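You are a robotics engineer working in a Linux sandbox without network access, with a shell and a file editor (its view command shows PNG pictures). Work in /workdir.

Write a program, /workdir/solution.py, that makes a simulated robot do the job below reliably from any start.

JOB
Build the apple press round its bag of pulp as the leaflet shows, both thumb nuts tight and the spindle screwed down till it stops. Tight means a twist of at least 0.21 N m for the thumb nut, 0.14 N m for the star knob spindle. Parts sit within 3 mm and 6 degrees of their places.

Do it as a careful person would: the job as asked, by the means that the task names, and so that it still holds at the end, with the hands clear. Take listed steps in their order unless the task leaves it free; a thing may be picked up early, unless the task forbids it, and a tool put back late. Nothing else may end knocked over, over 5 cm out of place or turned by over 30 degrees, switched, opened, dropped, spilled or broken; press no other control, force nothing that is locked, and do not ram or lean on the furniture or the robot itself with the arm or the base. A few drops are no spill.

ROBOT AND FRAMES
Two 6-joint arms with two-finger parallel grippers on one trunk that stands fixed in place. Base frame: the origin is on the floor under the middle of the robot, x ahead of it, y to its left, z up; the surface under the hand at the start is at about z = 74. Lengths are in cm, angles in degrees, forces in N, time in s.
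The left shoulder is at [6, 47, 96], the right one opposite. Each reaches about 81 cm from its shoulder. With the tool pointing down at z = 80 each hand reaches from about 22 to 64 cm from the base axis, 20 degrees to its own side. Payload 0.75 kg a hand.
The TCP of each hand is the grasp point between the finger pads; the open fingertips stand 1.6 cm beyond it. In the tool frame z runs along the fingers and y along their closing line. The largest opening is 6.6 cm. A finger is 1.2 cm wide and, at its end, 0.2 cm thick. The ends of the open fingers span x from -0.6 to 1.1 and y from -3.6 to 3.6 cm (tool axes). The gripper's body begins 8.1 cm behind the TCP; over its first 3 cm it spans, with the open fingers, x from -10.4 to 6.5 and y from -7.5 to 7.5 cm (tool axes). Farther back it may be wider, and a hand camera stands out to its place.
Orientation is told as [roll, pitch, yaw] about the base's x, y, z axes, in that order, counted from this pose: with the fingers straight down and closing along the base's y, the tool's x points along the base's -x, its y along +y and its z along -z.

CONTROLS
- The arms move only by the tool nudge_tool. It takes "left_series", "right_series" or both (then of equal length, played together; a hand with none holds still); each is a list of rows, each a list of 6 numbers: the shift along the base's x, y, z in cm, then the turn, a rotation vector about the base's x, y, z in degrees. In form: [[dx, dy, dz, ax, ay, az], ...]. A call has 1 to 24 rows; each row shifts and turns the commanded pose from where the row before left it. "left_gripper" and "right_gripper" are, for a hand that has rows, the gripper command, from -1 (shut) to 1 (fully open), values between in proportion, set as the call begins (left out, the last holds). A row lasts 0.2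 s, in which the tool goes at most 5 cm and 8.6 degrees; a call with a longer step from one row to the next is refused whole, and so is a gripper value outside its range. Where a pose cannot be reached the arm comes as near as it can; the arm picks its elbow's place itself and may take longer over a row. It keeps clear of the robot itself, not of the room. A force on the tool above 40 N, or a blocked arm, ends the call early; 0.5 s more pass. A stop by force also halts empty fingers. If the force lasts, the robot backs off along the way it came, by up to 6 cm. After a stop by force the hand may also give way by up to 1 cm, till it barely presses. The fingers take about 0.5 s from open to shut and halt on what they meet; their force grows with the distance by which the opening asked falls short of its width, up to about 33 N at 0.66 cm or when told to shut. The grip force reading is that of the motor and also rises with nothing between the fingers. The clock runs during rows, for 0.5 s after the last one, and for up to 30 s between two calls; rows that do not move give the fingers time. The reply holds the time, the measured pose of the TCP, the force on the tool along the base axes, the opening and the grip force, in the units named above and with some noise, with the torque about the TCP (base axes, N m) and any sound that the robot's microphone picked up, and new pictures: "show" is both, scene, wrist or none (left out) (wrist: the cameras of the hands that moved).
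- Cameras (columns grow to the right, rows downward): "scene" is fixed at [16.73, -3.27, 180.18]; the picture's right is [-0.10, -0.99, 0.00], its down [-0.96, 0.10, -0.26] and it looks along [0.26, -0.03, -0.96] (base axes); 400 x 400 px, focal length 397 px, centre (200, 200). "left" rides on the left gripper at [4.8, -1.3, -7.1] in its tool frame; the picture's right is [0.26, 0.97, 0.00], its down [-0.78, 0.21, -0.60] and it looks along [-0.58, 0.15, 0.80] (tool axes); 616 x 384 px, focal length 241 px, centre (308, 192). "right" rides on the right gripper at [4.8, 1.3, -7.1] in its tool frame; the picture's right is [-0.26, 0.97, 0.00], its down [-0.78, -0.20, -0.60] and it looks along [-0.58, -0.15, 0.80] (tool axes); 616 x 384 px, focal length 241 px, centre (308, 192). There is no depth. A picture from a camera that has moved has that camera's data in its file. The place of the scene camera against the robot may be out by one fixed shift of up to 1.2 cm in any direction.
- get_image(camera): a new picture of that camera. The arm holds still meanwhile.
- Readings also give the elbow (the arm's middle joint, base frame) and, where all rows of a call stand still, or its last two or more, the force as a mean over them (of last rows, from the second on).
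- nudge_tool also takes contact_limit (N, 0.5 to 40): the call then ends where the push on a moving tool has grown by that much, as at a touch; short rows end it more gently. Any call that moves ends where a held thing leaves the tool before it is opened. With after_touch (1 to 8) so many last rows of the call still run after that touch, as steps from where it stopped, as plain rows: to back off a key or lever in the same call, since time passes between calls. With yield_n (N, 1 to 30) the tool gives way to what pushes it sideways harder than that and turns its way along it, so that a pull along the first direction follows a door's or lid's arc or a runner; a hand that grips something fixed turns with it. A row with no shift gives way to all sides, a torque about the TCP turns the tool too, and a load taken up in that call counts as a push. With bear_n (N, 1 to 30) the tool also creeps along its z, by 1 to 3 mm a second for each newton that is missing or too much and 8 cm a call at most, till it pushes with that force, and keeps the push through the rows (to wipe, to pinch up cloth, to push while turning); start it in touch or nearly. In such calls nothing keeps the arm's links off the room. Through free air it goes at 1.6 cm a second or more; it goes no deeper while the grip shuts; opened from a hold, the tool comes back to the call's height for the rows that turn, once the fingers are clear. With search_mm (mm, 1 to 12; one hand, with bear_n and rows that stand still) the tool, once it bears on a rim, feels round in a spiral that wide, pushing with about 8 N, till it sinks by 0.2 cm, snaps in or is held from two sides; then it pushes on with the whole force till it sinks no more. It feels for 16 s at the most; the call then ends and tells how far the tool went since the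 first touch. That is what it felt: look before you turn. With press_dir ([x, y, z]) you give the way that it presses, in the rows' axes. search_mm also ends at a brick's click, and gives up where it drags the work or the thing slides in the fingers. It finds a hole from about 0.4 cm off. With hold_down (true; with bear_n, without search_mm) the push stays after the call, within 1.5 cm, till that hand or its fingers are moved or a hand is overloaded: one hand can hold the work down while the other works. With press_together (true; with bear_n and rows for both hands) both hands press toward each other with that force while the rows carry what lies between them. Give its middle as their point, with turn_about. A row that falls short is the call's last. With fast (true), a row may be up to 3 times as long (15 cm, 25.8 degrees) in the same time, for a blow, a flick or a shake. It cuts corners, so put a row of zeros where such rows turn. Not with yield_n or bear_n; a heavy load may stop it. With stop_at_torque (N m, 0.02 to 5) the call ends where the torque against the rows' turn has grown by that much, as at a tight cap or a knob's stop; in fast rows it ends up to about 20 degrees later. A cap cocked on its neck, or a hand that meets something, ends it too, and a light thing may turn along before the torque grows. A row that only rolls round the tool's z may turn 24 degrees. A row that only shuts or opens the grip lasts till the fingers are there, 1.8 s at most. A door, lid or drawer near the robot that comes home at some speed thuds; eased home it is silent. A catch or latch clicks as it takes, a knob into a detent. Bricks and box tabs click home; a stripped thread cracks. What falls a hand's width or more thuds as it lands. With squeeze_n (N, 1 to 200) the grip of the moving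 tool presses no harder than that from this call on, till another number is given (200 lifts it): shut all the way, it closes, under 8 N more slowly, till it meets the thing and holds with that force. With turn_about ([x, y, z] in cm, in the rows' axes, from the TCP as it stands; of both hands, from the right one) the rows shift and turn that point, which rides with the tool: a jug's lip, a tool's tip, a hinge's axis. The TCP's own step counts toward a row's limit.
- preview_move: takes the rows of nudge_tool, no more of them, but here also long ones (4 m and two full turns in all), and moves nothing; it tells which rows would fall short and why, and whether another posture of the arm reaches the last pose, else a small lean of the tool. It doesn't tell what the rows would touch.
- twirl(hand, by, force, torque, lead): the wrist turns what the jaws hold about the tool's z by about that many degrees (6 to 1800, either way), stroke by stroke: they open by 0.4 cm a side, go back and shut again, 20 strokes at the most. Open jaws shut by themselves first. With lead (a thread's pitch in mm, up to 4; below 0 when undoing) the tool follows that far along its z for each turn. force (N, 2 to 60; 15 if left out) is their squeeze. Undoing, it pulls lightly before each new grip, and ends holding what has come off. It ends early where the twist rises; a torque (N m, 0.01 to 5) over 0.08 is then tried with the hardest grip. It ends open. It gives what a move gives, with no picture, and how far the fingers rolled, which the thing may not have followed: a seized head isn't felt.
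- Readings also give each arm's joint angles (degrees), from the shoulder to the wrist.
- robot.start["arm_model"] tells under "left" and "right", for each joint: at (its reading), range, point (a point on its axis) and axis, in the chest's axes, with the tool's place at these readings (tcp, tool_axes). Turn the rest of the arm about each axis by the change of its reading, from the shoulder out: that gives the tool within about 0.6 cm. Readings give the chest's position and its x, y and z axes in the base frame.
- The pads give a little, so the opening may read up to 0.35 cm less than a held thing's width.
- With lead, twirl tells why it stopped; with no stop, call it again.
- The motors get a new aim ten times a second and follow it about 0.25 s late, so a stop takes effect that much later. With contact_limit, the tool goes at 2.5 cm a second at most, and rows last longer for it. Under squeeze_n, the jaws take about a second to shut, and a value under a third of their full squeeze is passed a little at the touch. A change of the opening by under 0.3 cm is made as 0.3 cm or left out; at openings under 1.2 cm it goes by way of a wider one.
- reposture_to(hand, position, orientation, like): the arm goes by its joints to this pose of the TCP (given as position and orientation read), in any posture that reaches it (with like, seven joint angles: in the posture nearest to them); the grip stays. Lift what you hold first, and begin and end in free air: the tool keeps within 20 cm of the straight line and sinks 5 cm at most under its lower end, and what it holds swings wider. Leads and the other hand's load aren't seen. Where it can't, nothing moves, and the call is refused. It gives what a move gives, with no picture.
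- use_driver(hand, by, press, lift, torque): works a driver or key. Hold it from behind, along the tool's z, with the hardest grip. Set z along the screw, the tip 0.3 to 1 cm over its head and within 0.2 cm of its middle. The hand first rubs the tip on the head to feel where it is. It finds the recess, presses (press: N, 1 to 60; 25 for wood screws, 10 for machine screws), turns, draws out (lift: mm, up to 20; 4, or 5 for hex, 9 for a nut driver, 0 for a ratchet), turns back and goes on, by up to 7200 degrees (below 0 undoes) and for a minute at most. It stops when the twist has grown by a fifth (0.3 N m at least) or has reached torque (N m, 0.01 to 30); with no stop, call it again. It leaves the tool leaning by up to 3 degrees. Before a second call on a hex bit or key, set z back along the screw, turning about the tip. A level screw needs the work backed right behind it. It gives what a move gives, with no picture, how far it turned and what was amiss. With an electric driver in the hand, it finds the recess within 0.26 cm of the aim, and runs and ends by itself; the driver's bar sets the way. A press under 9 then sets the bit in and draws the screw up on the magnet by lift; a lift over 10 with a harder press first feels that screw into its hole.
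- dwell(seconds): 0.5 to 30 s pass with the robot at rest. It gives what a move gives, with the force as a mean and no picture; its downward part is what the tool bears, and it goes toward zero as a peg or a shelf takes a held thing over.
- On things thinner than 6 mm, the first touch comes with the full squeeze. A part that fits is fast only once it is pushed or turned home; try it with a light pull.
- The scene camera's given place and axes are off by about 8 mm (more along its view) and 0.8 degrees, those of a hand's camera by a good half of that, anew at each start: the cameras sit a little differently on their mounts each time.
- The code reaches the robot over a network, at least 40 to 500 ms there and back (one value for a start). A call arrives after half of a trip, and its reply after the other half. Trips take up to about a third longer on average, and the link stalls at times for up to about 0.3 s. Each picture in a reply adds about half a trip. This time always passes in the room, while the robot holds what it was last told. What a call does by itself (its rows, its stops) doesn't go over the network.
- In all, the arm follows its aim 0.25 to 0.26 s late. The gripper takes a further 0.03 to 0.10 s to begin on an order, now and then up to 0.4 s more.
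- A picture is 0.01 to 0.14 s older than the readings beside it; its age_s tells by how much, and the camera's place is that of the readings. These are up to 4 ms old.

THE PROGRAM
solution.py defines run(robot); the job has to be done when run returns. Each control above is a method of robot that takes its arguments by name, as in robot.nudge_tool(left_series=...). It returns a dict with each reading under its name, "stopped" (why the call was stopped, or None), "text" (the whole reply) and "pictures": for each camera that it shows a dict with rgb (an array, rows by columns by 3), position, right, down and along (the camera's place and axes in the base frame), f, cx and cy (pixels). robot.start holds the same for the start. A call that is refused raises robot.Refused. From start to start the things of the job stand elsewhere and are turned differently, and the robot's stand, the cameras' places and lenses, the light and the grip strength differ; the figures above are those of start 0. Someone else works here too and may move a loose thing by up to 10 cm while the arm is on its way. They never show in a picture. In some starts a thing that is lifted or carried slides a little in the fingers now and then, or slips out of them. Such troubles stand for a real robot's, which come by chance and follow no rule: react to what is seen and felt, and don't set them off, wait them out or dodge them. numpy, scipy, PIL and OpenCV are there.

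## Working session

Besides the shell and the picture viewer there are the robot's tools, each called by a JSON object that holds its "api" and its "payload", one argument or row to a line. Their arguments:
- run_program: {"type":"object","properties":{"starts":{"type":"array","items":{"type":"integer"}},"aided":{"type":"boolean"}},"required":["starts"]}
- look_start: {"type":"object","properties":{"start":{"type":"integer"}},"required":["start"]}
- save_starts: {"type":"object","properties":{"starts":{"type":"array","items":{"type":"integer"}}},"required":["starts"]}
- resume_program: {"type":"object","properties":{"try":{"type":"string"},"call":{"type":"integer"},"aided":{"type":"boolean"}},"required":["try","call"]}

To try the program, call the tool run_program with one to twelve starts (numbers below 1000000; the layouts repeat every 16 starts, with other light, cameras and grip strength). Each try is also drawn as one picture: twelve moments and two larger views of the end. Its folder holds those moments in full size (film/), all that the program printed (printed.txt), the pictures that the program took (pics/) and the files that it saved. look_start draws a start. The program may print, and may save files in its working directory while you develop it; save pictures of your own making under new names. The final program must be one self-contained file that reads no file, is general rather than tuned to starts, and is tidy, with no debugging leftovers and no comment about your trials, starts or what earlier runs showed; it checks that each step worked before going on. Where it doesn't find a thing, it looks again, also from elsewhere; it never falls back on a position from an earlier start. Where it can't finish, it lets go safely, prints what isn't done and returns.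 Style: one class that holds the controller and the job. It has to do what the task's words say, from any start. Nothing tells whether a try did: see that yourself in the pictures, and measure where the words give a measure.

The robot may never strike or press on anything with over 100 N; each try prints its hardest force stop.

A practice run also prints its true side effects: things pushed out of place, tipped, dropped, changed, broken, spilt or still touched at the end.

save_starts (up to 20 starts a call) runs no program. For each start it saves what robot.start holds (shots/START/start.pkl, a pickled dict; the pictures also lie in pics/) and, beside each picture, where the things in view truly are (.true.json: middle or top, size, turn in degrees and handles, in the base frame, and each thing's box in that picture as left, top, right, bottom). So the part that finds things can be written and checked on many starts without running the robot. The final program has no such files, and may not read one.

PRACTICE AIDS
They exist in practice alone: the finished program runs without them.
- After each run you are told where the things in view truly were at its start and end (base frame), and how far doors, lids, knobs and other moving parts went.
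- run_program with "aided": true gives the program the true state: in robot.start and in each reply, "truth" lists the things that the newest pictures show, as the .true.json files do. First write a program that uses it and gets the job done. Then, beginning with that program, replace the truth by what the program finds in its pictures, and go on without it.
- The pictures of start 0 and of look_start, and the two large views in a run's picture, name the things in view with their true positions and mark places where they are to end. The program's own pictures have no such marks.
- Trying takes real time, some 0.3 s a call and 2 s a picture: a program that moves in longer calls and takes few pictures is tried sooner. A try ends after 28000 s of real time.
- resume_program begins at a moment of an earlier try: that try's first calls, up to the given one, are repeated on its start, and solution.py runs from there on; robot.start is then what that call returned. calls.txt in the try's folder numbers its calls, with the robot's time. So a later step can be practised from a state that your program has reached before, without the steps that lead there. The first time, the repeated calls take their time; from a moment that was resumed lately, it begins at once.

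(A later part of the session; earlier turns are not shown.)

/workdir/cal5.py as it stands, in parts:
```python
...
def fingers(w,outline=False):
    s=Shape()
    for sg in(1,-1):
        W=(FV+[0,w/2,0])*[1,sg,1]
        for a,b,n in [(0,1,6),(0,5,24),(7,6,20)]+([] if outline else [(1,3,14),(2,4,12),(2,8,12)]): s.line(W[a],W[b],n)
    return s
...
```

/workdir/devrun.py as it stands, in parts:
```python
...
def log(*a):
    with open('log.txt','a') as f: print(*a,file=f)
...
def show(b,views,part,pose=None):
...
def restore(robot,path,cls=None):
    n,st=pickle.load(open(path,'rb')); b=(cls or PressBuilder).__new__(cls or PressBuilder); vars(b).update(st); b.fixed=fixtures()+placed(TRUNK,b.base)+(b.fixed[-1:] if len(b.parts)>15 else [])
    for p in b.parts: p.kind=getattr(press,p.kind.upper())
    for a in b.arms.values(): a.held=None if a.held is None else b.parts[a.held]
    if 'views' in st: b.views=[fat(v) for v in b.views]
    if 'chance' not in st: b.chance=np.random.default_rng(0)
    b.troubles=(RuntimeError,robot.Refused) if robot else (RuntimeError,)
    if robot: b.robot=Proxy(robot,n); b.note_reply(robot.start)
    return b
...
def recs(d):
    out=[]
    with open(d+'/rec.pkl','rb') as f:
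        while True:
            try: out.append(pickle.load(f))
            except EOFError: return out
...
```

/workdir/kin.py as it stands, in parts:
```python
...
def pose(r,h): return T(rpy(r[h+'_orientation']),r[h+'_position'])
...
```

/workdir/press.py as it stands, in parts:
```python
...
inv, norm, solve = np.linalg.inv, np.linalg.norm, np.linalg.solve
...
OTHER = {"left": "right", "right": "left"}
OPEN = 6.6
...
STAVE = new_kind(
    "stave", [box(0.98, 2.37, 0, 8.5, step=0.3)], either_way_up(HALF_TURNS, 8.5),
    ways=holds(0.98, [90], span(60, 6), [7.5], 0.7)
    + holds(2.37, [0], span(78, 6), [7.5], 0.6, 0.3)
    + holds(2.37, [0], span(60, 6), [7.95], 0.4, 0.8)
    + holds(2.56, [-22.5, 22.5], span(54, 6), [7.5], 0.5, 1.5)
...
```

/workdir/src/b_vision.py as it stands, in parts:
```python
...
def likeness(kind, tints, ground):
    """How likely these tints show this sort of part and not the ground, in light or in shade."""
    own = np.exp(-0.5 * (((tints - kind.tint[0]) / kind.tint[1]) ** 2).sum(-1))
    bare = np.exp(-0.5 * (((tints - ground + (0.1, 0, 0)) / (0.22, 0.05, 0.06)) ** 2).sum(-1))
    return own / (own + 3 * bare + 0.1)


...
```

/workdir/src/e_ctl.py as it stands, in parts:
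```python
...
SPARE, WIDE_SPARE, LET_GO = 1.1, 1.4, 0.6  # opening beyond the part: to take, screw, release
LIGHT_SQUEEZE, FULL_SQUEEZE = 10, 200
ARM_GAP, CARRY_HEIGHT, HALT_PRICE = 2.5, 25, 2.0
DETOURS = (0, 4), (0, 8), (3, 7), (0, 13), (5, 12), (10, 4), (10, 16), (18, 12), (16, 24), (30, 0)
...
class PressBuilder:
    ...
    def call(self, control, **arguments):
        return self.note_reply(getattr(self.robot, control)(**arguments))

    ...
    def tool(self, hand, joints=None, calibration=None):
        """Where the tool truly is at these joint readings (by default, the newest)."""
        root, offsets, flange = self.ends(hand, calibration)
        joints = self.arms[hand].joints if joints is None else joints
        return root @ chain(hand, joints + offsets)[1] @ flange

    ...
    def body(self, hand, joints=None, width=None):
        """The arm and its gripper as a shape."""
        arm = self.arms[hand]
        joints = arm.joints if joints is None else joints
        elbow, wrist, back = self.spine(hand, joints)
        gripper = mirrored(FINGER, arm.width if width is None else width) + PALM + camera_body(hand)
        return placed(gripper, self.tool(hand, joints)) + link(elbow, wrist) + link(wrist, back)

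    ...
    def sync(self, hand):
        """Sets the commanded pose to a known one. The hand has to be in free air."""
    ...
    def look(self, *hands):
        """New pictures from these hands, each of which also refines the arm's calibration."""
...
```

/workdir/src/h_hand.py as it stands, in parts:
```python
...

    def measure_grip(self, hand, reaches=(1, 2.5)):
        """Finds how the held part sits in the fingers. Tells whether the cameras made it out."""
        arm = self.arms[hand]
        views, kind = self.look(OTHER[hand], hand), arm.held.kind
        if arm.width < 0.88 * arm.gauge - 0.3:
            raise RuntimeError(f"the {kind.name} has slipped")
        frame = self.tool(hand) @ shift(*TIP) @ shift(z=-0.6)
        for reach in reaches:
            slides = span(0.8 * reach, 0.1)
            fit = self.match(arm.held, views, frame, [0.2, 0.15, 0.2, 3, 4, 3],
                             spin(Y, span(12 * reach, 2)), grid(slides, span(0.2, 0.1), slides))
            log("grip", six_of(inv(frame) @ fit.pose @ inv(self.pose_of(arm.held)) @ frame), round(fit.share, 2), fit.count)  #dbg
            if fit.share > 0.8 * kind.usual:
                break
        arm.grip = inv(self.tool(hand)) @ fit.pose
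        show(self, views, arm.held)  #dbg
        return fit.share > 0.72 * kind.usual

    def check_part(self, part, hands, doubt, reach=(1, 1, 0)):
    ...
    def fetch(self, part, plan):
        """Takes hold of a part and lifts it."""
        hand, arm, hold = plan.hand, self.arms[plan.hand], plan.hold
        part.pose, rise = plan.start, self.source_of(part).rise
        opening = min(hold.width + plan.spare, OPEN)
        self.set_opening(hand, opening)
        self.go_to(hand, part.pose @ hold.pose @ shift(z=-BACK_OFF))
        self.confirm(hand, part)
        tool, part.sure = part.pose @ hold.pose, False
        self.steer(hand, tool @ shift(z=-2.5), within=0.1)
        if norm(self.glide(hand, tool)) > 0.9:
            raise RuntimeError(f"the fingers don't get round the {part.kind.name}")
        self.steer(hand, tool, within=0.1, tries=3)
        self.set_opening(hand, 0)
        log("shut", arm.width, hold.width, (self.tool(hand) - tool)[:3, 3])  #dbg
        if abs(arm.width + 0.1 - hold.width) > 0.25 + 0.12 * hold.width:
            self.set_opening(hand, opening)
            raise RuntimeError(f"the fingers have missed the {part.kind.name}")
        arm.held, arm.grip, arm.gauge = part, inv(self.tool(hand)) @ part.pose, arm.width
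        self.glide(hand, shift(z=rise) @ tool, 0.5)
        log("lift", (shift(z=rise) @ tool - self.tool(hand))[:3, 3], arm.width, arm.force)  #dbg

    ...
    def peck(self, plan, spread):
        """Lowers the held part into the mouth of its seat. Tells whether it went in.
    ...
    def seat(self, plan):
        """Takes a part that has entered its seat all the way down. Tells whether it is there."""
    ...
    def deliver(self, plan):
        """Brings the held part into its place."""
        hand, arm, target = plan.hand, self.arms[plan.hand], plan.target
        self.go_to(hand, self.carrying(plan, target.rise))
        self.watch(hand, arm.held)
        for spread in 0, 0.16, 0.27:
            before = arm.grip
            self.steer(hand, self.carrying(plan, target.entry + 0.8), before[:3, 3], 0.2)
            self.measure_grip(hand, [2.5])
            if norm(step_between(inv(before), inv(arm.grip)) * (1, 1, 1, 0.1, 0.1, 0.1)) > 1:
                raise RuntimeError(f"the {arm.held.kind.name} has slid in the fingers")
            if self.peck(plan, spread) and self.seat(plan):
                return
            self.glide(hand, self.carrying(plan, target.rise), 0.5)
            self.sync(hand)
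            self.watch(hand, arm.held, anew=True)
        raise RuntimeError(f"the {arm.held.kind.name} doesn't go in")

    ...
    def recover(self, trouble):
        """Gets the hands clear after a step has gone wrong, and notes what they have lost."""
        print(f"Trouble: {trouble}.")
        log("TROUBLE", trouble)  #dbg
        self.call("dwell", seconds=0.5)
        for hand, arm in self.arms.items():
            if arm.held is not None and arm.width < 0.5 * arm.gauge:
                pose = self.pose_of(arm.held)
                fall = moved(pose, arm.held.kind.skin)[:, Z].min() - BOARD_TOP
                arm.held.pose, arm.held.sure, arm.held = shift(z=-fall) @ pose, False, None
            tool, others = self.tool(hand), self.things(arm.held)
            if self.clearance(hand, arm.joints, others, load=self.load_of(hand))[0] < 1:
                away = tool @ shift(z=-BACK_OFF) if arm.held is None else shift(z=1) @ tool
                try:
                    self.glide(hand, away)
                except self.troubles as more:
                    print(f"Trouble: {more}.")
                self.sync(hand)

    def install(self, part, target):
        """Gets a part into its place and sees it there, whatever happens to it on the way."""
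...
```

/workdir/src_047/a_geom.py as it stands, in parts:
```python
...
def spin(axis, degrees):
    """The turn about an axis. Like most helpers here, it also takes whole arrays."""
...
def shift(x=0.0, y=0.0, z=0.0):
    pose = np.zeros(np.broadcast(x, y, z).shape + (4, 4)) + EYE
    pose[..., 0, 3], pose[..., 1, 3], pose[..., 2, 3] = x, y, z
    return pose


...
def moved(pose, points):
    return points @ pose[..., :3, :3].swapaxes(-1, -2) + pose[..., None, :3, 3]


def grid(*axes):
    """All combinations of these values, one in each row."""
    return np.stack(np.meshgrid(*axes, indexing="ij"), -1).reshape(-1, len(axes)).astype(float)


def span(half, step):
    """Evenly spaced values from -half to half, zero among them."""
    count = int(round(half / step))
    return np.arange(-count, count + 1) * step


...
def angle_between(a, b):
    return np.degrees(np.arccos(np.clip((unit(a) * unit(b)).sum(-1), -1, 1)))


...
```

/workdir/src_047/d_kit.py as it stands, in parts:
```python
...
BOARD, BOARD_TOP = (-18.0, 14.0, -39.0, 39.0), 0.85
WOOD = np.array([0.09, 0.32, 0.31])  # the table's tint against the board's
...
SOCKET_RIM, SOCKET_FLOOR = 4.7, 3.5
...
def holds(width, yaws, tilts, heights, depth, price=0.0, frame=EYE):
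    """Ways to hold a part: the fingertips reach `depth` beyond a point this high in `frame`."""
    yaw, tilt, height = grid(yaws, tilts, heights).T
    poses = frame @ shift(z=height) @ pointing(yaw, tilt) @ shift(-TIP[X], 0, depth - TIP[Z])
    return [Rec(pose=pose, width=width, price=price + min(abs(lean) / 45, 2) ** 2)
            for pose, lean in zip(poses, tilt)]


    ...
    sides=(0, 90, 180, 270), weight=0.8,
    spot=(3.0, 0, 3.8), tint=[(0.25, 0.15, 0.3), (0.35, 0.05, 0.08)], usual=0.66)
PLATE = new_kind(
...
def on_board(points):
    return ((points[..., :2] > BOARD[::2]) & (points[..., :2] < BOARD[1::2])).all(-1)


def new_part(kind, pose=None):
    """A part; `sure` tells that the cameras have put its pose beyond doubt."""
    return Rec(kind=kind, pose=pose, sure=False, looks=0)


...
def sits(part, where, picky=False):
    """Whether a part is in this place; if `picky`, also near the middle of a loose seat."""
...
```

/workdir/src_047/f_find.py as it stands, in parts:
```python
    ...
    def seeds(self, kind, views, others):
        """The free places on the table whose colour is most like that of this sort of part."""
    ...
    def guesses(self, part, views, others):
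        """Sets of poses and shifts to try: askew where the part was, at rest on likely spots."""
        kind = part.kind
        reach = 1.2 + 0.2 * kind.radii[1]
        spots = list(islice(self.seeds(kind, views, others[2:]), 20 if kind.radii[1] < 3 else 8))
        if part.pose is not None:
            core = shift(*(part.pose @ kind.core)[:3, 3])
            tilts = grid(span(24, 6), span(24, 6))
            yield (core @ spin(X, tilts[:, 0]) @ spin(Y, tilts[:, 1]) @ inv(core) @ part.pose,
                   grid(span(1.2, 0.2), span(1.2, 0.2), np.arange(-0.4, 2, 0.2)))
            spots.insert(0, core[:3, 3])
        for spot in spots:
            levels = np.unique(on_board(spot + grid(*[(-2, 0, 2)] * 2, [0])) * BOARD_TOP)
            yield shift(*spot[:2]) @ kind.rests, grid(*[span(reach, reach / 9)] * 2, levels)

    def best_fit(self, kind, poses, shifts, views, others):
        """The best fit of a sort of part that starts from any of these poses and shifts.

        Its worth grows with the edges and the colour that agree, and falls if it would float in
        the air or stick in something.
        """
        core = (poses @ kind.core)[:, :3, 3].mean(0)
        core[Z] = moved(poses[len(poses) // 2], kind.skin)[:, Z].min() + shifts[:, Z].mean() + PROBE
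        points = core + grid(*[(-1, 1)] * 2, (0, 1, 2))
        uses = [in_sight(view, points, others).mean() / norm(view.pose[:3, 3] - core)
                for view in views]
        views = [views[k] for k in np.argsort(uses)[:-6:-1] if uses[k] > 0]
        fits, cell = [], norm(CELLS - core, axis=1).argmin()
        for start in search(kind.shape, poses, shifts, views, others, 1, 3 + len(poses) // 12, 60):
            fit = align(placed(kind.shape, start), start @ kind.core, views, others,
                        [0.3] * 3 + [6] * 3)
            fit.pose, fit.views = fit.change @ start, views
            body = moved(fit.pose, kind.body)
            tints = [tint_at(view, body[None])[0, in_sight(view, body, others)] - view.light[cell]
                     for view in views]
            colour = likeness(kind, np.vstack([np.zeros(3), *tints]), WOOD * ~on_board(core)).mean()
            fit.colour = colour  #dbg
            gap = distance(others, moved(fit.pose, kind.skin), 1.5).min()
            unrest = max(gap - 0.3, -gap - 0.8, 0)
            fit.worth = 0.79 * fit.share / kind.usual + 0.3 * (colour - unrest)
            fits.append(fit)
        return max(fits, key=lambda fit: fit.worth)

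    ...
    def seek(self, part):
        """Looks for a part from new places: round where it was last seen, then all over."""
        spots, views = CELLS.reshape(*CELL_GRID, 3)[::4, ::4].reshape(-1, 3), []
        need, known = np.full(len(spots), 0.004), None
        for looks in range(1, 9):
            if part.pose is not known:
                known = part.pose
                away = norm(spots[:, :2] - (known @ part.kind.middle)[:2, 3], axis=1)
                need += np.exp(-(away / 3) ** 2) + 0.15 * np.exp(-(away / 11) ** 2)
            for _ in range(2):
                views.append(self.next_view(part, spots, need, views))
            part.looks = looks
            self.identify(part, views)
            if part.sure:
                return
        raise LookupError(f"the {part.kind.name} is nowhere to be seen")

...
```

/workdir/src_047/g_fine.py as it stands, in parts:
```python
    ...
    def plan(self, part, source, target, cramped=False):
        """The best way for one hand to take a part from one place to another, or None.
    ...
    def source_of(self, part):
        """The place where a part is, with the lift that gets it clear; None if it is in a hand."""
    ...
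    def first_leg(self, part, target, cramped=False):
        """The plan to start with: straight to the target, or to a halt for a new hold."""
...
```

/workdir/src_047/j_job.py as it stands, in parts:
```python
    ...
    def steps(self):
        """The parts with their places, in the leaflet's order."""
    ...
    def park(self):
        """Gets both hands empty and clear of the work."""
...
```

```bash
cd /workdir; ./build.sh; cat > t53.py <<'E'
import t36
from t36 import *
t36.COMPARE=False
import io,contextlib
mode=sys.argv[1]
if mode=='nodiag': STAVE.holds[:]=[h for h in STAVE.holds if h.width!=2.56]
for k in sys.argv[2:]:
    b=restore(None,'runs/047_start%s/stock.ck'%k,Sim)
    out=[]
    for i,(part,target) in enumerate(b.steps()):
        if i>9: break
        o=' %d:'%i
        for _ in range(4):
            try: plan=b.first_leg(part,target)
            except RuntimeError as e: o+='X'; part.pose=target.pose; break
            hand=plan.hand; arm=b.arms[hand]
            o+='%s%.1f/t%d/c%.0f '%(hand[0].upper(),plan.hold.width,angle_between(plan.hold.pose[:3,2],np.array([0,0,-1.])),plan.cost)
            part.pose=plan.goal
            if sits(part,target): break
        out.append(o)
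    print(k,int(k)%16,''.join(out),flush=True)
E
export OMP_NUM_THREADS=1 OPENBLAS_NUM_THREADS=1
(timeout 550 python t53.py all 49 50 54 57 64 68 > o1.txt 2>&1 &  timeout 550 python t53.py nodiag 49 50 54 57 64 68 > o2.txt 2>&1; wait); cat o1.txt; echo; cat o2.txt
```

```text
undefined set() unused set()
unknown attrs set() 1998 lines
49 1  0:L2.4/t30/c3  1:L1.0/t18/c6  2:L2.4/t30/c5  3:L1.0/t12/c3  4:L1.0/t48/c3  5:L1.0/t12/c2  6:L1.0/t24/c1  7:L1.0/t12/c1  8:L1.0/t12/c1  9:L1.0/t12/c1 
50 2  0:L2.4/t42/c10 R2.4/t48/c4  1:L2.4/t42/c11 R2.6/t36/c6  2:L2.6/t36/c9 R1.0/t12/c4  3:L2.6/t36/c11 R2.4/t30/c6  4:L2.4/t36/c7 R1.0/t36/c2  5:L1.0/t60/c5  6:L1.0/t60/c5  7:L2.4/t36/c4  8:L2.4/t48/c9 R1.0/t18/c1  9:L2.4/t48/c5 
54 6  0:L2.4/t30/c3  1:L1.0/t18/c6  2:L2.4/t30/c5  3:L1.0/t12/c3  4:L1.0/t48/c3  5:L1.0/t12/c2  6:L1.0/t24/c1  7:L1.0/t12/c1  8:L1.0/t18/c1  9:L1.0/t12/c1 
57 9  0:L2.4/t30/c5 R1.0/t6/c1  1:L2.4/t30/c5 R1.0/t12/c1  2:L2.4/t30/c5 R1.0/t6/c0  3:L2.6/t36/c7 R1.0/t0/c1  4:L2.4/t30/c6 R1.0/t12/c1  5:L2.4/t42/c5  6:L1.0/t54/c6  7:L2.4/t36/c4  8:L1.0/t36/c7  9:L2.4/t48/c6 
64 0  0:L2.4/t36/c7 R2.4/t24/c2  1:L2.4/t36/c9 R2.4/t24/c4  2:L2.4/t36/c5 R1.0/t6/c1  3:L2.6/t30/c9 R2.4/t24/c4  4:L2.4/t24/c6 R1.0/t12/c1  5:L1.0/t48/c3  6:L1.0/t48/c3  7:L2.4/t36/c4  8:L1.0/t30/c4  9:L2.4/t36/c5 
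68 4  0:L2.4/t30/c11 L2.4/t60/c7  1:L2.4/t30/c10 R2.6/t42/c6  2:L2.4/t24/c14 L2.6/t54/c10  3:L2.6/t30/c15 R2.4/t42/c11  4:L2.4/t24/c6 R1.0/t36/c2  5:L1.0/t42/c3  6:L1.0/t48/c3  7:L2.4/t36/c4  8:L1.0/t30/c4  9:L2.4/t30/c5 

49 1  0:L2.4/t30/c3  1:L1.0/t18/c6  2:L2.4/t30/c5  3:L1.0/t12/c3  4:L1.0/t48/c3  5:L1.0/t12/c2  6:L1.0/t24/c1  7:L1.0/t12/c1  8:L1.0/t12/c1  9:L1.0/t12/c1 
50 2  0:L2.4/t42/c10 R2.4/t48/c4  1:L2.4/t42/c12 R2.4/t30/c6  2:L2.4/t42/c9 R1.0/t12/c4  3:X 4:L2.4/t36/c7 R1.0/t36/c2  5:L1.0/t60/c5  6:L1.0/t60/c5  7:L2.4/t36/c4  8:L2.4/t48/c9 R1.0/t18/c1  9:L2.4/t48/c5 
54 6  0:L2.4/t30/c3  1:L1.0/t18/c6  2:L2.4/t30/c5  3:L1.0/t12/c3  4:L1.0/t48/c3  5:L1.0/t12/c2  6:L1.0/t24/c1  7:L1.0/t12/c1  8:L1.0/t18/c1  9:L1.0/t12/c1 
57 9  0:L2.4/t30/c5 R1.0/t6/c1  1:L2.4/t30/c5 R1.0/t12/c1  2:L2.4/t30/c5 R1.0/t6/c0  3:L1.0/t60/c9 R1.0/t0/c1  4:L2.4/t30/c6 R1.0/t12/c1  5:L2.4/t42/c5  6:L1.0/t54/c6  7:L2.4/t36/c4  8:L1.0/t36/c7  9:L2.4/t48/c6 
64 0  0:L2.4/t36/c7 R2.4/t24/c2  1:L2.4/t36/c9 R2.4/t24/c4  2:L2.4/t36/c5 R1.0/t6/c1  3:L1.0/t48/c10 R2.4/t24/c4  4:L2.4/t24/c6 R1.0/t12/c1  5:L1.0/t48/c3  6:L1.0/t48/c3  7:L2.4/t36/c4  8:L1.0/t30/c4  9:L2.4/t36/c5 
68 4  0:L2.4/t30/c11 L2.4/t60/c7  1:L1.0/t48/c15 R2.4/t36/c9  2:L2.4/t48/c14  3:L1.0/t48/c17 R2.4/t36/c8  4:L2.4/t24/c6 R1.0/t36/c2  5:L1.0/t42/c3  6:L1.0/t48/c3  7:L2.4/t36/c4  8:L1.0/t30/c4  9:L2.4/t30/c5 
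```

```bash
cd /workdir; ./lf 047 64 "STEP 3" 60 200
```

```text
STEP 3 stave
MOVE stave left w2.56 h8.53 t30 cost 8.9 drop 0.00 [ 8.5 16.6  0.8]->[-5.   1.6  3.5]
part [ 0.04 -0.01 -0.   -0.11 -0.31  0.29] 0.89 89
   TRUE stave free 1 [ 8.5 16.6  5.1] minus est [-0.02  0.    0.  ] 0
shut 2.43 2.56 [-0.04  0.03  0.03]
lift [ 0.1  -0.04  0.25] 2.43 [-0.2  1.  -3.8]
watch 3.290934255890673 301 [ 8.49 17.05 -8.84] 0.2972282037547457
TROUBLE the stave has slipped
identify stave True False w 1.05 s 0.84 c 0.71 57 1 [14.77 -9.34  0.44] [ 0.1   0.99 -0.04]
   TRUE stave free 1 [ 5.  -1.7  7.7] minus est [-9.77  7.64  7.26] 0
identify stave True False w 0.83 s 0.87 c 0.00 81 3 [ 12.82 -10.92   0.38] [-0.  1. -0.]
   TRUE stave free 2 [ 3.1 -4.3  7.7] minus est [-9.72  6.62  7.32] 0
identify stave False False w 0.64 s 0.58 c 0.24 234 4 [ 15.18 -12.09   0.31] [-0.  1. -0.]
   TRUE stave free 2 [ 3.1 -4.3  7.7] minus est [-12.08   7.79   7.39] 0
identify stave False False w 0.61 s 0.52 c 0.30 170 3 [15.12 11.69  0.45] [-0.01  1.    0.01]
   TRUE stave free 2 [7.7 7.7 6.9] minus est [-7.42 -3.99  6.45] 25
identify stave True False w 0.79 s 0.84 c 0.00 110 5 [12.73 13.78  0.43] [ 0.01  1.   -0.01]
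   TRUE stave free 2 [7.7 7.7 6.9] minus est [-5.03 -6.08  6.47] 25
identify stave False False w 0.72 s 0.65 c 0.26 63 3 [11.32 40.93  4.25] [0.01 0.   1.  ]
   TRUE stave free 2 [ 0.  34.   5.1] minus est [-11.32  -6.93   0.85] 0
identify stave True True w 0.91 s 0.71 c 0.69 207 5 [15.16 26.31  0.25] [-0.02  1.    0.01]
   TRUE stave free 2 [ 0.  28.2  5.1] minus est [-15.16   1.89   4.85] 0
TROUBLE neither hand can take the stave to its place
identify stave False False w 0.65 s 0.58 c 0.24 91 1 [15.1  54.57  0.49] [0.03 1.   0.03]
   TRUE stave free 1 [ 0.  34.   5.1] minus est [-15.1  -20.57   4.61] 0
identify stave False False w 0.56 s 0.51 c 0.16 285 4 [15.16 24.21  0.36] [ 0.  1. -0.]
   TRUE stave free 2 [ 4.  28.5  8.9] minus est [-11.16   4.29   8.54] 14
identify stave False False w 0.60 s 0.55 c 0.17 345 5 [15.16 23.95  0.39] [ 0.  1. -0.]
   TRUE stave free 2 [ 6.3 27.4  9.4] minus est [-8.86  3.45  9.01] 38
identify stave False False w 0.60 s 0.56 c 0.15 342 5 [15.16 23.95  0.41] [ 0.    1.   -0.01]
   TRUE stave free 2 [ 7.2 31.9 11.3] minus est [-7.96  7.95 10.89] 2
identify stave False False w 0.61 s 0.57 c 0.16 344 5 [15.16 23.95  0.4 ] [ 0.  1. -0.]
   TRUE stave free 2 [ 3.2 23.9  8.7] minus est [-11.96  -0.05   8.3 ] 9
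identify stave False False w 0.61 s 0.57 c 0.16 344 5 [15.16 23.95  0.4 ] [ 0.  1. -0.]
   TRUE stave free 2 [ 3.2 23.8  8.8] minus est [-11.96  -0.15   8.4 ] 9
identify stave False False w 0.58 s 0.54 c 0.18 214 4 [ 16.23 -24.28   0.45] [0.04 1.   0.02]
   TRUE stave free 2 [ 3.1 -4.3  7.7] minus est [-13.13  19.98   7.25] 0
identify stave False False w 0.58 s 0.54 c 0.18 214 4 [ 16.23 -24.28   0.45] [0.04 1.   0.02]
   TRUE stave free 2 [ 3.1 -4.3  7.7] minus est [-13.13  19.98   7.25] 0
GIVE UP the stave is nowhere to be seen
END calls 465 wall 1320 cpu 196
```

```bash
cd /workdir; python - <<'E'
from devrun import *
R=recs('runs/047_start64')
print(len(R))
E
d=runs/047_start64; ls $d; grep -n "" $d/calls.txt | sed -n 1,3p | cut -c1-200; awk '/STEP 3/{f=1} f' $d/log.txt | head -22 | cut -c1-200; grep -h "w2.56" runs/04*/log.txt -A6 | grep "^lift\|^shut" | awk '{print $1, ($1=="shut")?$2:$(NF-3)}' | head -0; python - <<'E'
import glob,re
import numpy as np
W=[]
for f in sorted(glob.glob('/workdir/runs/04*/log.txt')):
    L=open(f).read().split('\n')
    for i,l in enumerate(L):
        if l.startswith('MOVE stave') and 'w2.56' in l:
            sh=lf=None; tr=''
            for m in L[i+1:i+40]:
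                if m.startswith('MOVE') or m.startswith('CHECK'): break
                if m.startswith('shut'): sh=float(m.split()[1])
                if m.startswith('lift'): lf=float(m.split(']')[1].split()[0])
                if m.startswith('TROUBLE'): tr+=m
            W.append((sh,lf)); 
            if tr: print(f,l,sh,lf,tr)
print(W)
E
```

```text
311
calls.txt
film
film.png
log.txt
pics
printed.txt
rec.pkl
s
solution.py
step0.ck
step1.ck
step2.ck
stock.ck
1:1 0.8 s nudge_tool
2:2 4.2 s nudge_tool
3:3 5.0 s reposture_to
STEP 3 stave
MOVE stave left w2.56 h8.53 t30 cost 8.9 drop 0.00 [ 8.5 16.6  0.8]->[-5.   1.6  3.5]
  fix left 0.82 107 [0.02 0.03 0.   0.07 0.04 0.02]
part [ 0.04 -0.01 -0.   -0.11 -0.31  0.29] 0.89 89
  [s35 call 334]
   TRUE stave free 1 [ 8.5 16.6  5.1] minus est [-0.02  0.    0.  ] 0
shut 2.43 2.56 [-0.04  0.03  0.03]
lift [ 0.1  -0.04  0.25] 2.43 [-0.2  1.  -3.8]
watch 3.290934255890673 301 [ 8.49 17.05 -8.84] 0.2972282037547457
  fix right 0.8 302 [-0.06  0.07  0.02  0.07  0.02  0.  ]
  fix left 0.87 201 [ 0.04  0.01 -0.02  0.03 -0.01  0.01]
TROUBLE the stave has slipped
  fix left 0.77 176 [ 0.02  0.01 -0.02 -0.03 -0.04 -0.04]
  fix right 0.76 224 [-0.03  0.04  0.03  0.06 -0.02 -0.04]
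identify stave True False w 1.05 s 0.84 c 0.71 57 1 [14.77 -9.34  0.44] [ 0.1   0.99 -0.04]
  [s36 call 361]
   TRUE stave free 1 [ 5.  -1.7  7.7] minus est [-9.77  7.64  7.26] 0
  fix right 0.42 65 [-0.01  0.05 -0.01 -0.03 -0.07  0.06]
  fix left 0.68 191 [ 0.04 -0.05  0.01 -0.   -0.06 -0.02]
identify stave True False w 0.83 s 0.87 c 0.00 81 3 [ 12.82 -10.92   0.38] [-0.  1. -0.]
  [s37 call 370]
   TRUE stave free 2 [ 3.1 -4.3  7.7] minus est [-9.72  6.62  7.32] 0
/workdir/runs/040_start36/log.txt MOVE stave left w2.56 h8.42 t54 cost 10.1 drop 0.70 [ 8.4 28.3  0.9]->[ 3.1 -4.3  3.5] None 2.46 TROUBLE the left arm stopped short: stopped in row 6 (left hand): the held thing left the tool; the commanded pose is now the measured one
/workdir/runs/047_start64/log.txt MOVE stave left w2.56 h8.53 t30 cost 8.9 drop 0.00 [ 8.5 16.6  0.8]->[-5.   1.6  3.5] 2.43 2.43 TROUBLE the stave has slipped
[(None, 2.46), (None, 2.46), (None, 2.46), (None, 2.45), (None, 2.45), (None, 2.45), (None, 2.45), (None, 2.45), (None, 2.45), (None, 2.45), (None, 2.45), (None, 2.45), (None, 2.45), (None, 2.46), (None, 2.46), (None, 2.46), (None, 2.45), (None, 2.46), (None, 2.46), (2.48, 2.48), (2.45, 2.45), (2.45, 2.45), (2.45, 2.45), (2.47, 2.47), (2.47, 2.47), (2.47, 2.47), (2.46, 2.46), (2.48, 2.46), (2.47, 2.47), (2.44, 2.44), (2.44, 2.44), (2.46, 2.46), (2.46, 2.46), (2.46, 2.46), (2.48, 2.48), (2.48, 2.48), (2.48, 2.48), (2.45, 2.45), (2.45, 2.45), (2.45, 2.45), (2.47, 2.47), (2.43, 2.43), (2.47, 2.47), (2.45, 2.45), (2.45, 2.45), (2.45, 2.45), (2.45, 2.45), (2.45, 2.45), (2.45, 2.45), (2.45, 2.45), (2.46, 2.46)]
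```

```bash
cd /workdir; python - <<'E'
import glob,re,collections
import numpy as np
US=dict(stave=.8,hoop=.7,bag=.66,plate=.73,sleeve=.8,beam=.82,nut=.78,spindle=.62)
S=collections.defaultdict(list)
for f in sorted(glob.glob('/workdir/runs/04[0-7]*/log.txt')):
    kind=None; first=False
    for l in open(f):
        if l.startswith('MOVE'): kind=l.split()[1]
        if l.startswith('watch'): first=True
        if l.startswith('grip'):
            sh=float(l.split(']')[1].split()[0])/US[kind]
            S[kind,first].append(sh); 
            if sh<.72: print(f[14:30],kind,first,l.strip())
            first=False
for k,v in sorted(S.items()): print(k,len(v),np.percentile(v,[0,1,5,50]).round(2))
E
```

```text
045_start49/log. stave True grip [-0.55  0.21  1.05 -4.24 -1.46  4.59] 0.55 134
047_start49/log. stave True grip [-0.64  0.21  0.62 -0.12  1.87  1.81] 0.49 172
047_start49/log. stave False grip [-0.01  0.07  0.06 -4.28 -1.84  1.49] 0.53 139
047_start49/log. stave False grip [-0.01  0.07  0.06 -4.28 -1.84  1.49] 0.53 139
047_start54/log. bag False grip [ 0.03 -0.   -0.01  0.49  0.08 -0.21] 0.47 83
047_start54/log. bag False grip [ 0.03 -0.   -0.01  0.49  0.08 -0.21] 0.47 83
('bag', False) 127 [0.71 0.72 0.76 0.88]
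('bag', True) 38 [0.73 0.74 0.76 0.8 ]
('beam', False) 39 [0.83 0.83 0.84 0.95]
('beam', True) 28 [0.74 0.76 0.83 0.94]
('hoop', False) 66 [0.9  0.94 0.99 1.09]
('hoop', True) 27 [0.73 0.77 0.91 1.1 ]
('nut', False) 53 [0.82 0.85 0.88 0.96]
('nut', True) 51 [0.82 0.83 0.85 0.94]
('plate', False) 59 [0.88 0.88 0.93 1.04]
('plate', True) 26 [0.9  0.91 0.93 1.  ]
('sleeve', False) 63 [0.81 0.83 0.85 0.94]
('sleeve', True) 53 [0.74 0.78 0.83 0.94]
('spindle', False) 29 [0.79 0.79 0.8  0.9 ]
('spindle', True) 24 [0.82 0.83 0.86 0.94]
('stave', False) 420 [0.66 0.77 0.85 0.99]
('stave', True) 415 [0.61 0.76 0.86 0.98]
```

```bash
cd /workdir; python - <<'E'
import glob,re,collections
C=collections.Counter(); N=0
for f in sorted(glob.glob('/workdir/runs/0[2-4]*/log.txt')):
    kind=None; mv=''; n=0; last=''
    for l in open(f):
        if l.startswith('MOVE'): kind=l.split()[1]; mv=l.strip(); n+=1; C['moves',kind]+=1
        if l.startswith('TROUBLE') and ('left the tool' in l or 'slipped' in l or 'slid' in l):
            print(f[14:-8],n,mv[:100],'|',last[:10],'|',l.strip()[8:70]); C[kind]+=1
        if not l.startswith(' '): last=l.strip()
print(C)
E
```

```text
035_start1 5 MOVE stave left w0.97 h8.59 t20 cost 3.6 drop 0.70 [5.  1.6 3.5]->[5.  1.6 3.5] | grip [ 0.3 | the stave has slid in the fingers
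035_start11 2 MOVE stave left w2.37 h7.76 t60 cost 5.9 drop 0.00 [-5.1  1.6  3.5]->[ 5.  -1.6  3.5] | grip [-0.9 | the stave has slid in the fingers
035_start2 26 MOVE nut right w2.90 h2.15 t36 cost 3.3 drop 0.00 [-16.2  21.6   0.8]->[ 0.  -9.8 17.6] | Z 18 [-0.0 | the right arm stopped short: stopped in row 19 (right hand): t
035_start6 12 MOVE bag right w2.35 h8.12 t36 cost 2.9 drop 0.00 [ -6.9 -38.1   1. ]->[0.  0.  3.5] | lift [-0.0 | the right arm stopped short: stopped in row 8 (right hand): th
036_start17 12 MOVE bag right w2.35 h8.12 t36 cost 3.1 drop 0.00 [-11.1 -36.    0.9]->[0.  0.  3.5] | lift [0.05 | the right arm stopped short: stopped in row 13 (right hand): t
036_start17 20 MOVE spindle right w4.90 h7.47 t48 cost 2.5 drop 0.00 [  7.2 -34.8   3. ]->[ 0.   0.  14.8] | lift [ 0.0 | the right arm stopped short: stopped in row 7 (right hand): th
036_start18 11 MOVE stave left w0.98 h7.71 t60 cost 4.9 drop 0.00 [ 0.  28.2  0.8]->[0.  5.3 3.5] | grip [-0.8 | the stave has slid in the fingers
036_start25 15 MOVE stave left w2.37 h8.53 t48 cost 6.1 drop 0.00 [-8.5 28.2  0.8]->[-5.   1.6  3.5] | grip [-0.0 | the stave has slid in the fingers
036_start25 16 MOVE stave left w2.39 h9.23 t25 cost 8.1 drop 0.00 [-8.5 34.   0.8]->[-8.5 34.   0.8] | grip [  0. | the stave has slid in the fingers
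036_start25 18 MOVE hoop right w1.82 h2.15 t0 cost 1.2 drop 0.00 [ -9.5 -21.5   0.8]->[ 0.   0.  10.6] | at [-0.01  | the right arm stopped short: stopped in row 2 (right hand): th
040_start36 6 MOVE stave left w2.56 h8.42 t54 cost 10.1 drop 0.70 [ 8.4 28.3  0.9]->[ 3.1 -4.3  3.5] | lift [-0.0 | the left arm stopped short: stopped in row 6 (left hand): the 
040_start42 16 MOVE stave left w2.37 h8.82 t30 cost 4.6 drop 0.00 [-8.5 28.2  0.8]->[-5.   1.6  3.5] | grip [-0.0 | the stave has slid in the fingers
040_start42 17 MOVE stave left w2.40 h9.24 t25 cost 2.8 drop 0.70 [-5.   1.6  3.5]->[-5.   1.6  3.5] | grip [  0. | the stave has slid in the fingers
040_start43 2 MOVE stave left w2.37 h7.76 t60 cost 6.0 drop 0.00 [-5.1  1.7  3.5]->[ 5.  -1.6  3.5] | grip [-1.1 | the stave has slid in the fingers
045_start49 2 MOVE stave left w0.98 h8.23 t18 cost 5.7 drop 0.70 [ 8.5 28.2  0.8]->[5.  1.6 3.5] | grip [-0.5 | the stave has slid in the fingers
045_start49 3 MOVE stave left w1.00 h9.43 t19 cost 2.5 drop 0.40 [5.  1.6 3.5]->[5.  1.6 3.5] | grip [ 0.6 | the stave has slid in the fingers
045_start49 4 MOVE stave left w1.00 h8.07 t19 cost 8.5 drop 0.00 [ 8.5 28.2  0.8]->[ 8.5 28.2  0.8] | grip [-0.4 | the stave has slid in the fingers
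045_start56 24 MOVE nut left w2.90 h1.93 t30 cost 2.4 drop 0.00 [-15.5  41.8  -0.1]->[ 0.   9.8 17.6] | lift [-0.0 | the left arm stopped short: stopped in row 6 (left hand): the 
045_start60 18 MOVE hoop right w1.82 h2.18 t12 cost 1.7 drop 0.00 [ -9.4 -21.5   0.8]->[ 0.   0.  10.6] | lift [ 0.1 | the right arm stopped short: stopped in row 9 (right hand): th
047_start57 18 MOVE bag right w2.35 h8.15 t0 cost 0.5 drop 0.00 [ -9.4 -33.9   0.9]->[0.  0.  3.5] | lift [-0.2 | the right arm stopped short: stopped in row 1 (right hand): th
047_start64 7 MOVE stave left w2.56 h8.53 t30 cost 8.9 drop 0.00 [ 8.5 16.6  0.8]->[-5.   1.6  3.5] | watch 3.29 | the stave has slipped
047_start68 16 MOVE hoop right w1.82 h1.97 t24 cost 2.4 drop 0.00 [-14.1 -22.8   0.9]->[ 0.   0.  10.6] | lift [-0.0 | the right arm stopped short: stopped in row 11 (right hand): t
047_start68 19 MOVE plate right w4.00 h3.96 t30 cost 1.7 drop 0.00 [  2.7 -19.    0.9]->[0.  0.  9.2] | lift [-0.0 | the right arm stopped short: stopped in row 9 (right hand): th
Counter({('moves', 'stave'): 669, ('moves', 'sleeve'): 81, ('moves', 'nut'): 79, ('moves', 'bag'): 56, ('moves', 'hoop'): 45, ('moves', 'plate'): 39, ('moves', 'spindle'): 39, ('moves', 'beam'): 36, 'stave': 13, 'bag': 3, 'hoop': 3, 'nut': 2, 'spindle': 1, 'plate': 1})
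```

```bash
cd /workdir; python - <<'E'
def sub(path, old, new, n=1):
    s=open(path).read(); assert s.count(old)==n, (path, old, s.count(old)); open(path,'w').write(s.replace(old,new))
sub('src/h_hand.py', '''    def measure_grip(self, hand, reaches=(1, 2.5)):
        """Finds how the held part sits in the fingers. Tells whether the cameras made it out."""
        arm = self.arms[hand]
        views, kind = self.look(OTHER[hand], hand), arm.held.kind
        if arm.width < 0.88 * arm.gauge - 0.3:
            raise RuntimeError(f"the {kind.name} has slipped")
''', '''    def feel_grip(self, hand):
        """Tells from the opening whether the held part has slipped out or rolled onto its faces."""
        arm = self.arms[hand]
        if arm.width < EMPTY:
            raise RuntimeError(f"the {arm.held.kind.name} has slipped out")
        askew = np.degrees(np.arctan2(arm.grip[Y, Y], arm.grip[Y, X])) % 90
        grips = arm.grip @ spin(Z, [0, askew, askew - 90])
        widths = np.ptp(moved(grips, arm.held.kind.skin)[..., Y], axis=1)
        misses = abs(widths - widths[0] + arm.gauge - arm.width) - (0.05, 0, 0)
        log("FEEL", askew, widths, arm.gauge, arm.width) if misses.argmin() or abs(arm.gauge - arm.width) > 0.08 else None  #dbg
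        arm.grip, arm.gauge = grips[misses.argmin()], arm.width

    def measure_grip(self, hand, reaches=(1, 2.5)):
        """Finds how the held part sits in the fingers. Tells whether the cameras made it out."""
        arm = self.arms[hand]
        views, kind = self.look(OTHER[hand], hand), arm.held.kind
        self.feel_grip(hand)
''')
sub('src/h_hand.py', '''        arm.grip = inv(self.tool(hand)) @ fit.pose
        show(self, views, arm.held)  #dbg
        return fit.share > 0.72 * kind.usual
''', '''        seen = fit.share > 0.72 * kind.usual
        if seen:
            arm.grip = inv(self.tool(hand)) @ fit.pose
        show(self, views, arm.held, fit.pose)  #dbg
        return seen
''')
sub('src/h_hand.py', '''            self.measure_grip(hand, [2.5])
            if norm(''', '''            seen = self.measure_grip(hand, [2.5])
            if norm(''')
sub('src/h_hand.py', "            if self.peck(plan, spread) and self.seat(plan):", "            if (seen or spread) and self.peck(plan, spread) and self.seat(plan):")
sub('src/h_hand.py', '''        self.call("dwell", seconds=0.5)
''', '''        self.call("dwell", seconds=1.0)
''')
sub('src/h_hand.py', "if arm.held is not None and arm.width < 0.5 * arm.gauge:", "if arm.held is not None and arm.width < EMPTY:")
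sub('src/h_hand.py', '''        log("TROUBLE", trouble)  #dbg
''', '''        log("TROUBLE", trouble, [arm.width for arm in self.arms.values()])  #dbg
''')
sub('src/h_hand.py', '''        part.pose, rise = plan.start, self.source_of(part).rise
''', '''        part.pose, part.haunts, rise = plan.start, [plan.start, plan.goal], self.source_of(part).rise
''')
sub('src/e_ctl.py', '''LIGHT_SQUEEZE, FULL_SQUEEZE = 10, 200
''', '''EMPTY = 0.4  # fingers that shut further than this hold nothing
LIGHT_SQUEEZE, FULL_SQUEEZE = 10, 200
''')
sub('src/d_kit.py', '''    """A part; `sure` tells that the cameras have put its pose beyond doubt."""
    return Rec(kind=kind, pose=pose, sure=False, looks=0)
''', '''    """A part. `sure`: its pose is beyond doubt. `haunts`: where else to seek it first."""
    return Rec(kind=kind, pose=pose, sure=False, haunts=[], looks=0)
''')
sub('src/d_kit.py', "(0.35, 0.05, 0.08)], usual=0.66)", "(0.35, 0.05, 0.08)], usual=0.63)")
sub('src/f_find.py', '''        """Sets of poses and shifts to try: askew where the part was, at rest on likely spots."""
        kind = part.kind
        reach = 1.2 + 0.2 * kind.radii[1]
        spots = list(islice(self.seeds(kind, views, others[2:]), 20 if kind.radii[1] < 3 else 8))
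        if part.pose is not None:
            core = shift(*(part.pose @ kind.core)[:3, 3])
            tilts = grid(span(24, 6), span(24, 6))
            yield (core @ spin(X, tilts[:, 0]) @ spin(Y, tilts[:, 1]) @ inv(core) @ part.pose,
                   grid(span(1.2, 0.2), span(1.2, 0.2), np.arange(-0.4, 2, 0.2)))
            spots.insert(0, core[:3, 3])
        for spot in spots:
            levels = np.unique(on_board(spot + grid(*[(-2, 0, 2)] * 2, [0])) * BOARD_TOP)
            yield shift(*spot[:2]) @ kind.rests, grid(*[span(reach, reach / 9)] * 2, levels)
''', '''        """Sets of poses and shifts to try: askew where the part was, at rest on likely spots."""
        kind, tilts, spots = part.kind, grid(span(24, 6), span(24, 6)), []
        around = [span(1.2 + 0.2 * kind.radii[1], 0.135 + 0.022 * kind.radii[1])] * 2
        for pose in [] if part.pose is None else [part.pose] + part.haunts:
            core = shift(*(pose @ kind.core)[:3, 3])
            if all(norm(core[:3, 3] - spot) > 0.5 for spot in spots):
                yield (core @ spin(X, tilts[:, 0]) @ spin(Y, tilts[:, 1]) @ inv(core) @ pose,
                       grid(span(1.2, 0.2), span(1.2, 0.2), np.arange(-0.4, 2, 0.2)))
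                spots.append(core[:3, 3])
        spots += islice(self.seeds(kind, views, others[2:]), 20 if kind.radii[1] < 3 else 8)
        for spot in spots:
            levels = np.unique(on_board(spot + grid(*[(-2, 0, 2)] * 2, [0])) * BOARD_TOP)
            yield shift(*spot[:2]) @ kind.rests, grid(*around, levels)
        for x, y in grid(span(3, 3), span(3, 3)) if part.looks > 1 else ():
            yield shift(x, y) @ kind.rests, grid(*around, np.linspace(SOCKET_FLOOR, SOCKET_RIM, 4))
''')
sub('src/f_find.py', '''            colour = likeness(kind, np.vstack([np.zeros(3), *tints]), WOOD * ~on_board(core)).mean()
''', '''            ground = WOOD * ~on_board(body.mean(0))
            colour = likeness(kind, np.vstack([np.zeros(3), *tints]), ground).mean()
''')
sub('src/f_find.py', '''        need, known = np.full(len(spots), 0.004), None
''', '''        need, known = np.full(len(spots), 0.004), None
        part.haunts = ([] if part.pose is None else [part.pose]) + part.haunts[-2:]
''')
E
python - <<'E'
s=open('/workdir/devrun.py').read()
s=s.replace("for p in b.parts: p.kind=getattr(press,p.kind.upper())","for p in b.parts: p.kind=getattr(press,p.kind.upper()); p.haunts=getattr(p,'haunts',[])")
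open('/workdir/devrun.py','w').write(s)
E
./build.sh; ./lf 047 49 "STEP 1" 70 200; grep -n "call" runs/047_start49/log.txt | sed -n 12,40p
```

```text
long 1646 101 part.pose, part.haunts, rise = plan.start, [plan.start, plan
undefined set() unused set()
unknown attrs set() 2015 lines
STEP 1 stave
MOVE stave left w0.98 h8.23 t18 cost 5.7 drop 0.70 [ 8.5 28.2  0.8]->[5.  1.6 3.5]
part [-0.01  0.01  0.01 -0.03  0.2   0.04] 0.81 42
   TRUE stave free 1 [ 8.5 28.2  5.1] minus est [-0.   -0.01 -0.01] 0
shut 0.9 0.98 [ 0.07 -0.09  0.28]
lift [0.02 0.07 0.05] 0.9 [ 0.8 -1.  -4.4]
watch 2.9691185885745908 126 [20.26  1.14 -5.4 ] 0.1399796705665954
grip [-0.64  0.21  0.62 -0.12  1.87  1.81] 0.49 172
   TRUE stave held 2 [ 4.9  1.8 10. ] minus est [ 0.16 -0.18  0.92] 0
enter [0. 0. 0.] [0. 0. 0.] [ 0.11 -0.13  0.54] [ 1.7 -2.1  0.7]
grip [-0.01  0.07  0.06 -4.28 -1.84  1.49] 0.53 139
grip [-0.01  0.07  0.06 -4.28 -1.84  1.49] 0.53 139
   TRUE stave held 2 [5.1 1.6 8.8] minus est [ 0.44 -0.15  0.9 ] 2
seat [-0.7   0.18  0.16] (0, 0, 0) [ 1.7 -2.1  0.7]
grip [-0.17  0.27  0.59 -4.34 -1.51  3.85] 0.63 138
grip [-0.17  0.27  0.59 -4.34 -1.51  3.85] 0.63 138
   TRUE stave held 2 [5.1 1.6 8.8] minus est [ 0.96 -0.16  1.49] 2
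seat [-1.46  0.25 -0.4 ] [0. 0. 0.] [ 1.7 -2.1  0.7]
watch 3.047618683106462 217 [20.2  13.26 -6.42] 0.21979590736842053
grip [ 0.46 -0.33 -0.47  1.43 -1.06 -5.36] 0.58 152
   TRUE stave held 2 [ 5.9  1.4 11.6] minus est [0.62 0.06 0.97] 6
enter [0. 0. 0.] [0. 0. 0.] [ 0.03 -0.08  0.12] [ 2.  -1.8  1.6]
grip [-0.15 -0.03  0.29  2.8   2.94 -6.2 ] 0.67 123
   TRUE stave held 2 [5.7 1.7 9.3] minus est [0.43 0.19 1.31] 7
seat [ 0.37 -0.35  0.25] (0, 0, 0) [ 2.  -1.8  1.6]
watch 2.6821980378056103 126 [20.27  1.03 -5.4 ] 0.19690927197259703
grip [ 0.05 -0.17 -0.44 -1.63 -1.32  6.49] 0.61 125
   TRUE stave held 2 [ 5.6  1.6 11.4] minus est [ 0.35 -0.22  0.79] 6
enter [0. 0. 0.] [0. 0. 0.] [ 0.21 -0.23  0.15] [-9.1  7.2 -0.5]
grip [-0.02  0.07 -0.07 -1.25  0.17  4.26] 0.62 104
grip [-0.02  0.07 -0.07 -1.25  0.17  4.26] 0.62 104
   TRUE stave held 2 [5.2 1.7 9.1] minus est [ 0.37 -0.16  0.74] 5
seat [-0.23  0.27  0.61] (0, 0, 0) [-9.1  7.2 -0.5]
part [ 0.93 -0.66 -0.03  0.36 -0.07  0.02] 0.47 115
   TRUE stave free 2 [ 5.  -1.6  7.7] minus est [-0.97 -2.55 -0.02] 0
identify stave False False w 0.78 s 0.59 c 0.65 112 2 [5.09 0.49 7.78] [-0.02 -0.29  0.96]
   TRUE stave free 2 [ 5.  -1.6  7.7] minus est [-0.09 -2.09 -0.08] 0
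identify stave False False w 0.71 s 0.61 c 0.35 179 3 [15.18 34.26  0.35] [ 0.01  1.   -0.01]
   TRUE stave free 2 [ 8.5 22.4  5.1] minus est [ -6.68 -11.86   4.75] 0
identify stave False False w 0.70 s 0.58 c 0.44 82 1 [-4.59 37.01  5.14] [0.02 0.05 1.  ]
   TRUE stave free 1 [-8.5 34.   5.1] minus est [-3.91 -3.01 -0.04] 0
identify stave False False w 0.67 s 0.49 c 0.63 83 3 [ 16.8  -26.31   0.55] [ 0.02  1.   -0.04]
   TRUE stave free 2 [ 5.  -1.6  7.7] minus est [-11.8   24.71   7.15] 0
identify stave False False w 0.67 s 0.49 c 0.63 83 3 [ 16.8  -26.31   0.55] [ 0.02  1.   -0.04]
   TRUE stave free 2 [ 5.  -1.6  7.7] minus est [-11.8   24.71   7.15] 0
identify stave False False w 0.64 s 0.54 c 0.36 256 5 [15.18 35.99  0.37] [-0.05  1.    0.06]
   TRUE stave free 2 [ 8.5 22.4  5.1] minus est [ -6.68 -13.59   4.73] 0
identify stave True False w 0.79 s 0.83 c 0.04 53 5 [12.75 27.23  0.38] [ 0.    1.   -0.02]
   TRUE stave free 2 [ 8.5 22.4  5.1] minus est [-4.25 -4.83  4.72] 0
identify stave False False w 0.69 s 0.72 c 0.00 169 5 [12.84 24.65  0.26] [ 0.  1. -0.]
   TRUE stave free 2 [ 8.5 22.4  5.1] minus est [-4.34 -2.25  4.84] 0
GIVE UP the stave is nowhere to be seen
END calls 264 wall 764 cpu 135
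61:  [s12 call 118]
67:  [s13 call 122]
74:  [s14 call 128]
82:  [s15 call 146]
89:  [s16 call 152]
96:  [s17 call 154]
103:  [s18 call 163]
109:  [s19 call 170]
116:  [s20 call 176]
123:  [s21 call 183]
129:  [s22 call 187]
134:  [s23 call 197]
139:  [s24 call 208]
144:  [s25 call 220]
149:  [s26 call 231]
154:  [s27 call 240]
159:  [s28 call 246]
164:  [s29 call 252]
169:  [s30 call 258]
172:END calls 264 wall 764 cpu 135
```

```bash
cd /workdir; python - <<'E'
def sub(path, old, new, n=1):
    s=open(path).read(); assert s.count(old)==n, (path, old, s.count(old)); open(path,'w').write(s.replace(old,new))
sub('src/h_hand.py', '''        part.pose, part.haunts, rise = plan.start, [plan.start, plan.goal], self.source_of(part).rise
        opening = min(hold.width + plan.spare, OPEN)
''', '''        part.pose, part.haunts = plan.start, [plan.start, plan.goal]
        rise, opening = self.source_of(part).rise, min(hold.width + plan.spare, OPEN)
''')
E
./build.sh; sed -n 178,190p runs/047_start49/calls.txt; sed -n 334,356p runs/047_start64/calls.txt; grep CHECKP runs/047_start64/log.txt runs/047_start49/log.txt
cat > solution.py <<'E'
import sys; sys.path.insert(0,'/workdir')
from devrun import *
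@guard
def run(robot):
    b=restore(robot,'/workdir/runs/047_start49/step0.ck')
    steps=list(b.steps()); part,target=steps[1]
    part.haunts=[part.pose,target.pose]; part.pose=target.pose; part.sure=False
    for h in b.arms: b.sync(h)
    for part,target in steps[1:3]:
        b.install(part,target)
    b.park()
E
```

```text
undefined set() unused set()
unknown attrs set() 2015 lines
178 326.4 s nudge_tool
179 327.3 s nudge_tool
180 328.2 s nudge_tool
181 329.7 s nudge_tool
182 329.8 s get_image
183 330.1 s get_image
184 333.2 s nudge_tool
185 335.1 s nudge_tool
186 335.2 s get_image
187 335.5 s get_image
188 337.6 s nudge_tool
189 343.1 s nudge_tool
190 346.1 s nudge_tool
334 530.8 s get_image
335 531.9 s nudge_tool
336 532.8 s nudge_tool
337 533.6 s nudge_tool
338 535.0 s nudge_tool
339 535.7 s nudge_tool
340 536.5 s nudge_tool
341 537.3 s nudge_tool
342 538.3 s nudge_tool
343 539.9 s nudge_tool
344 541.3 s nudge_tool
345 546.9 s nudge_tool
346 548.5 s nudge_tool
347 551.7 s nudge_tool
348 554.1 s nudge_tool
349 554.9 s reposture_to
350 559.2 s nudge_tool
351 560.8 s nudge_tool
352 561.6 s reposture_to
353 561.7 s get_image
354 561.8 s get_image
355 562.9 s dwell
356 566.6 s nudge_tool
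runs/047_start64/log.txt:CHECKPOINT stock 87 cpu 36 clock 148.5
runs/047_start64/log.txt:CHECKPOINT step0 163 cpu 44 clock 277.8
runs/047_start64/log.txt:CHECKPOINT step1 241 cpu 53 clock 394.1
runs/047_start64/log.txt:CHECKPOINT step2 328 cpu 62 clock 518.4
runs/047_start49/log.txt:CHECKPOINT stock 86 cpu 43 clock 155.0
runs/047_start49/log.txt:CHECKPOINT step0 122 cpu 46 clock 236.2
```

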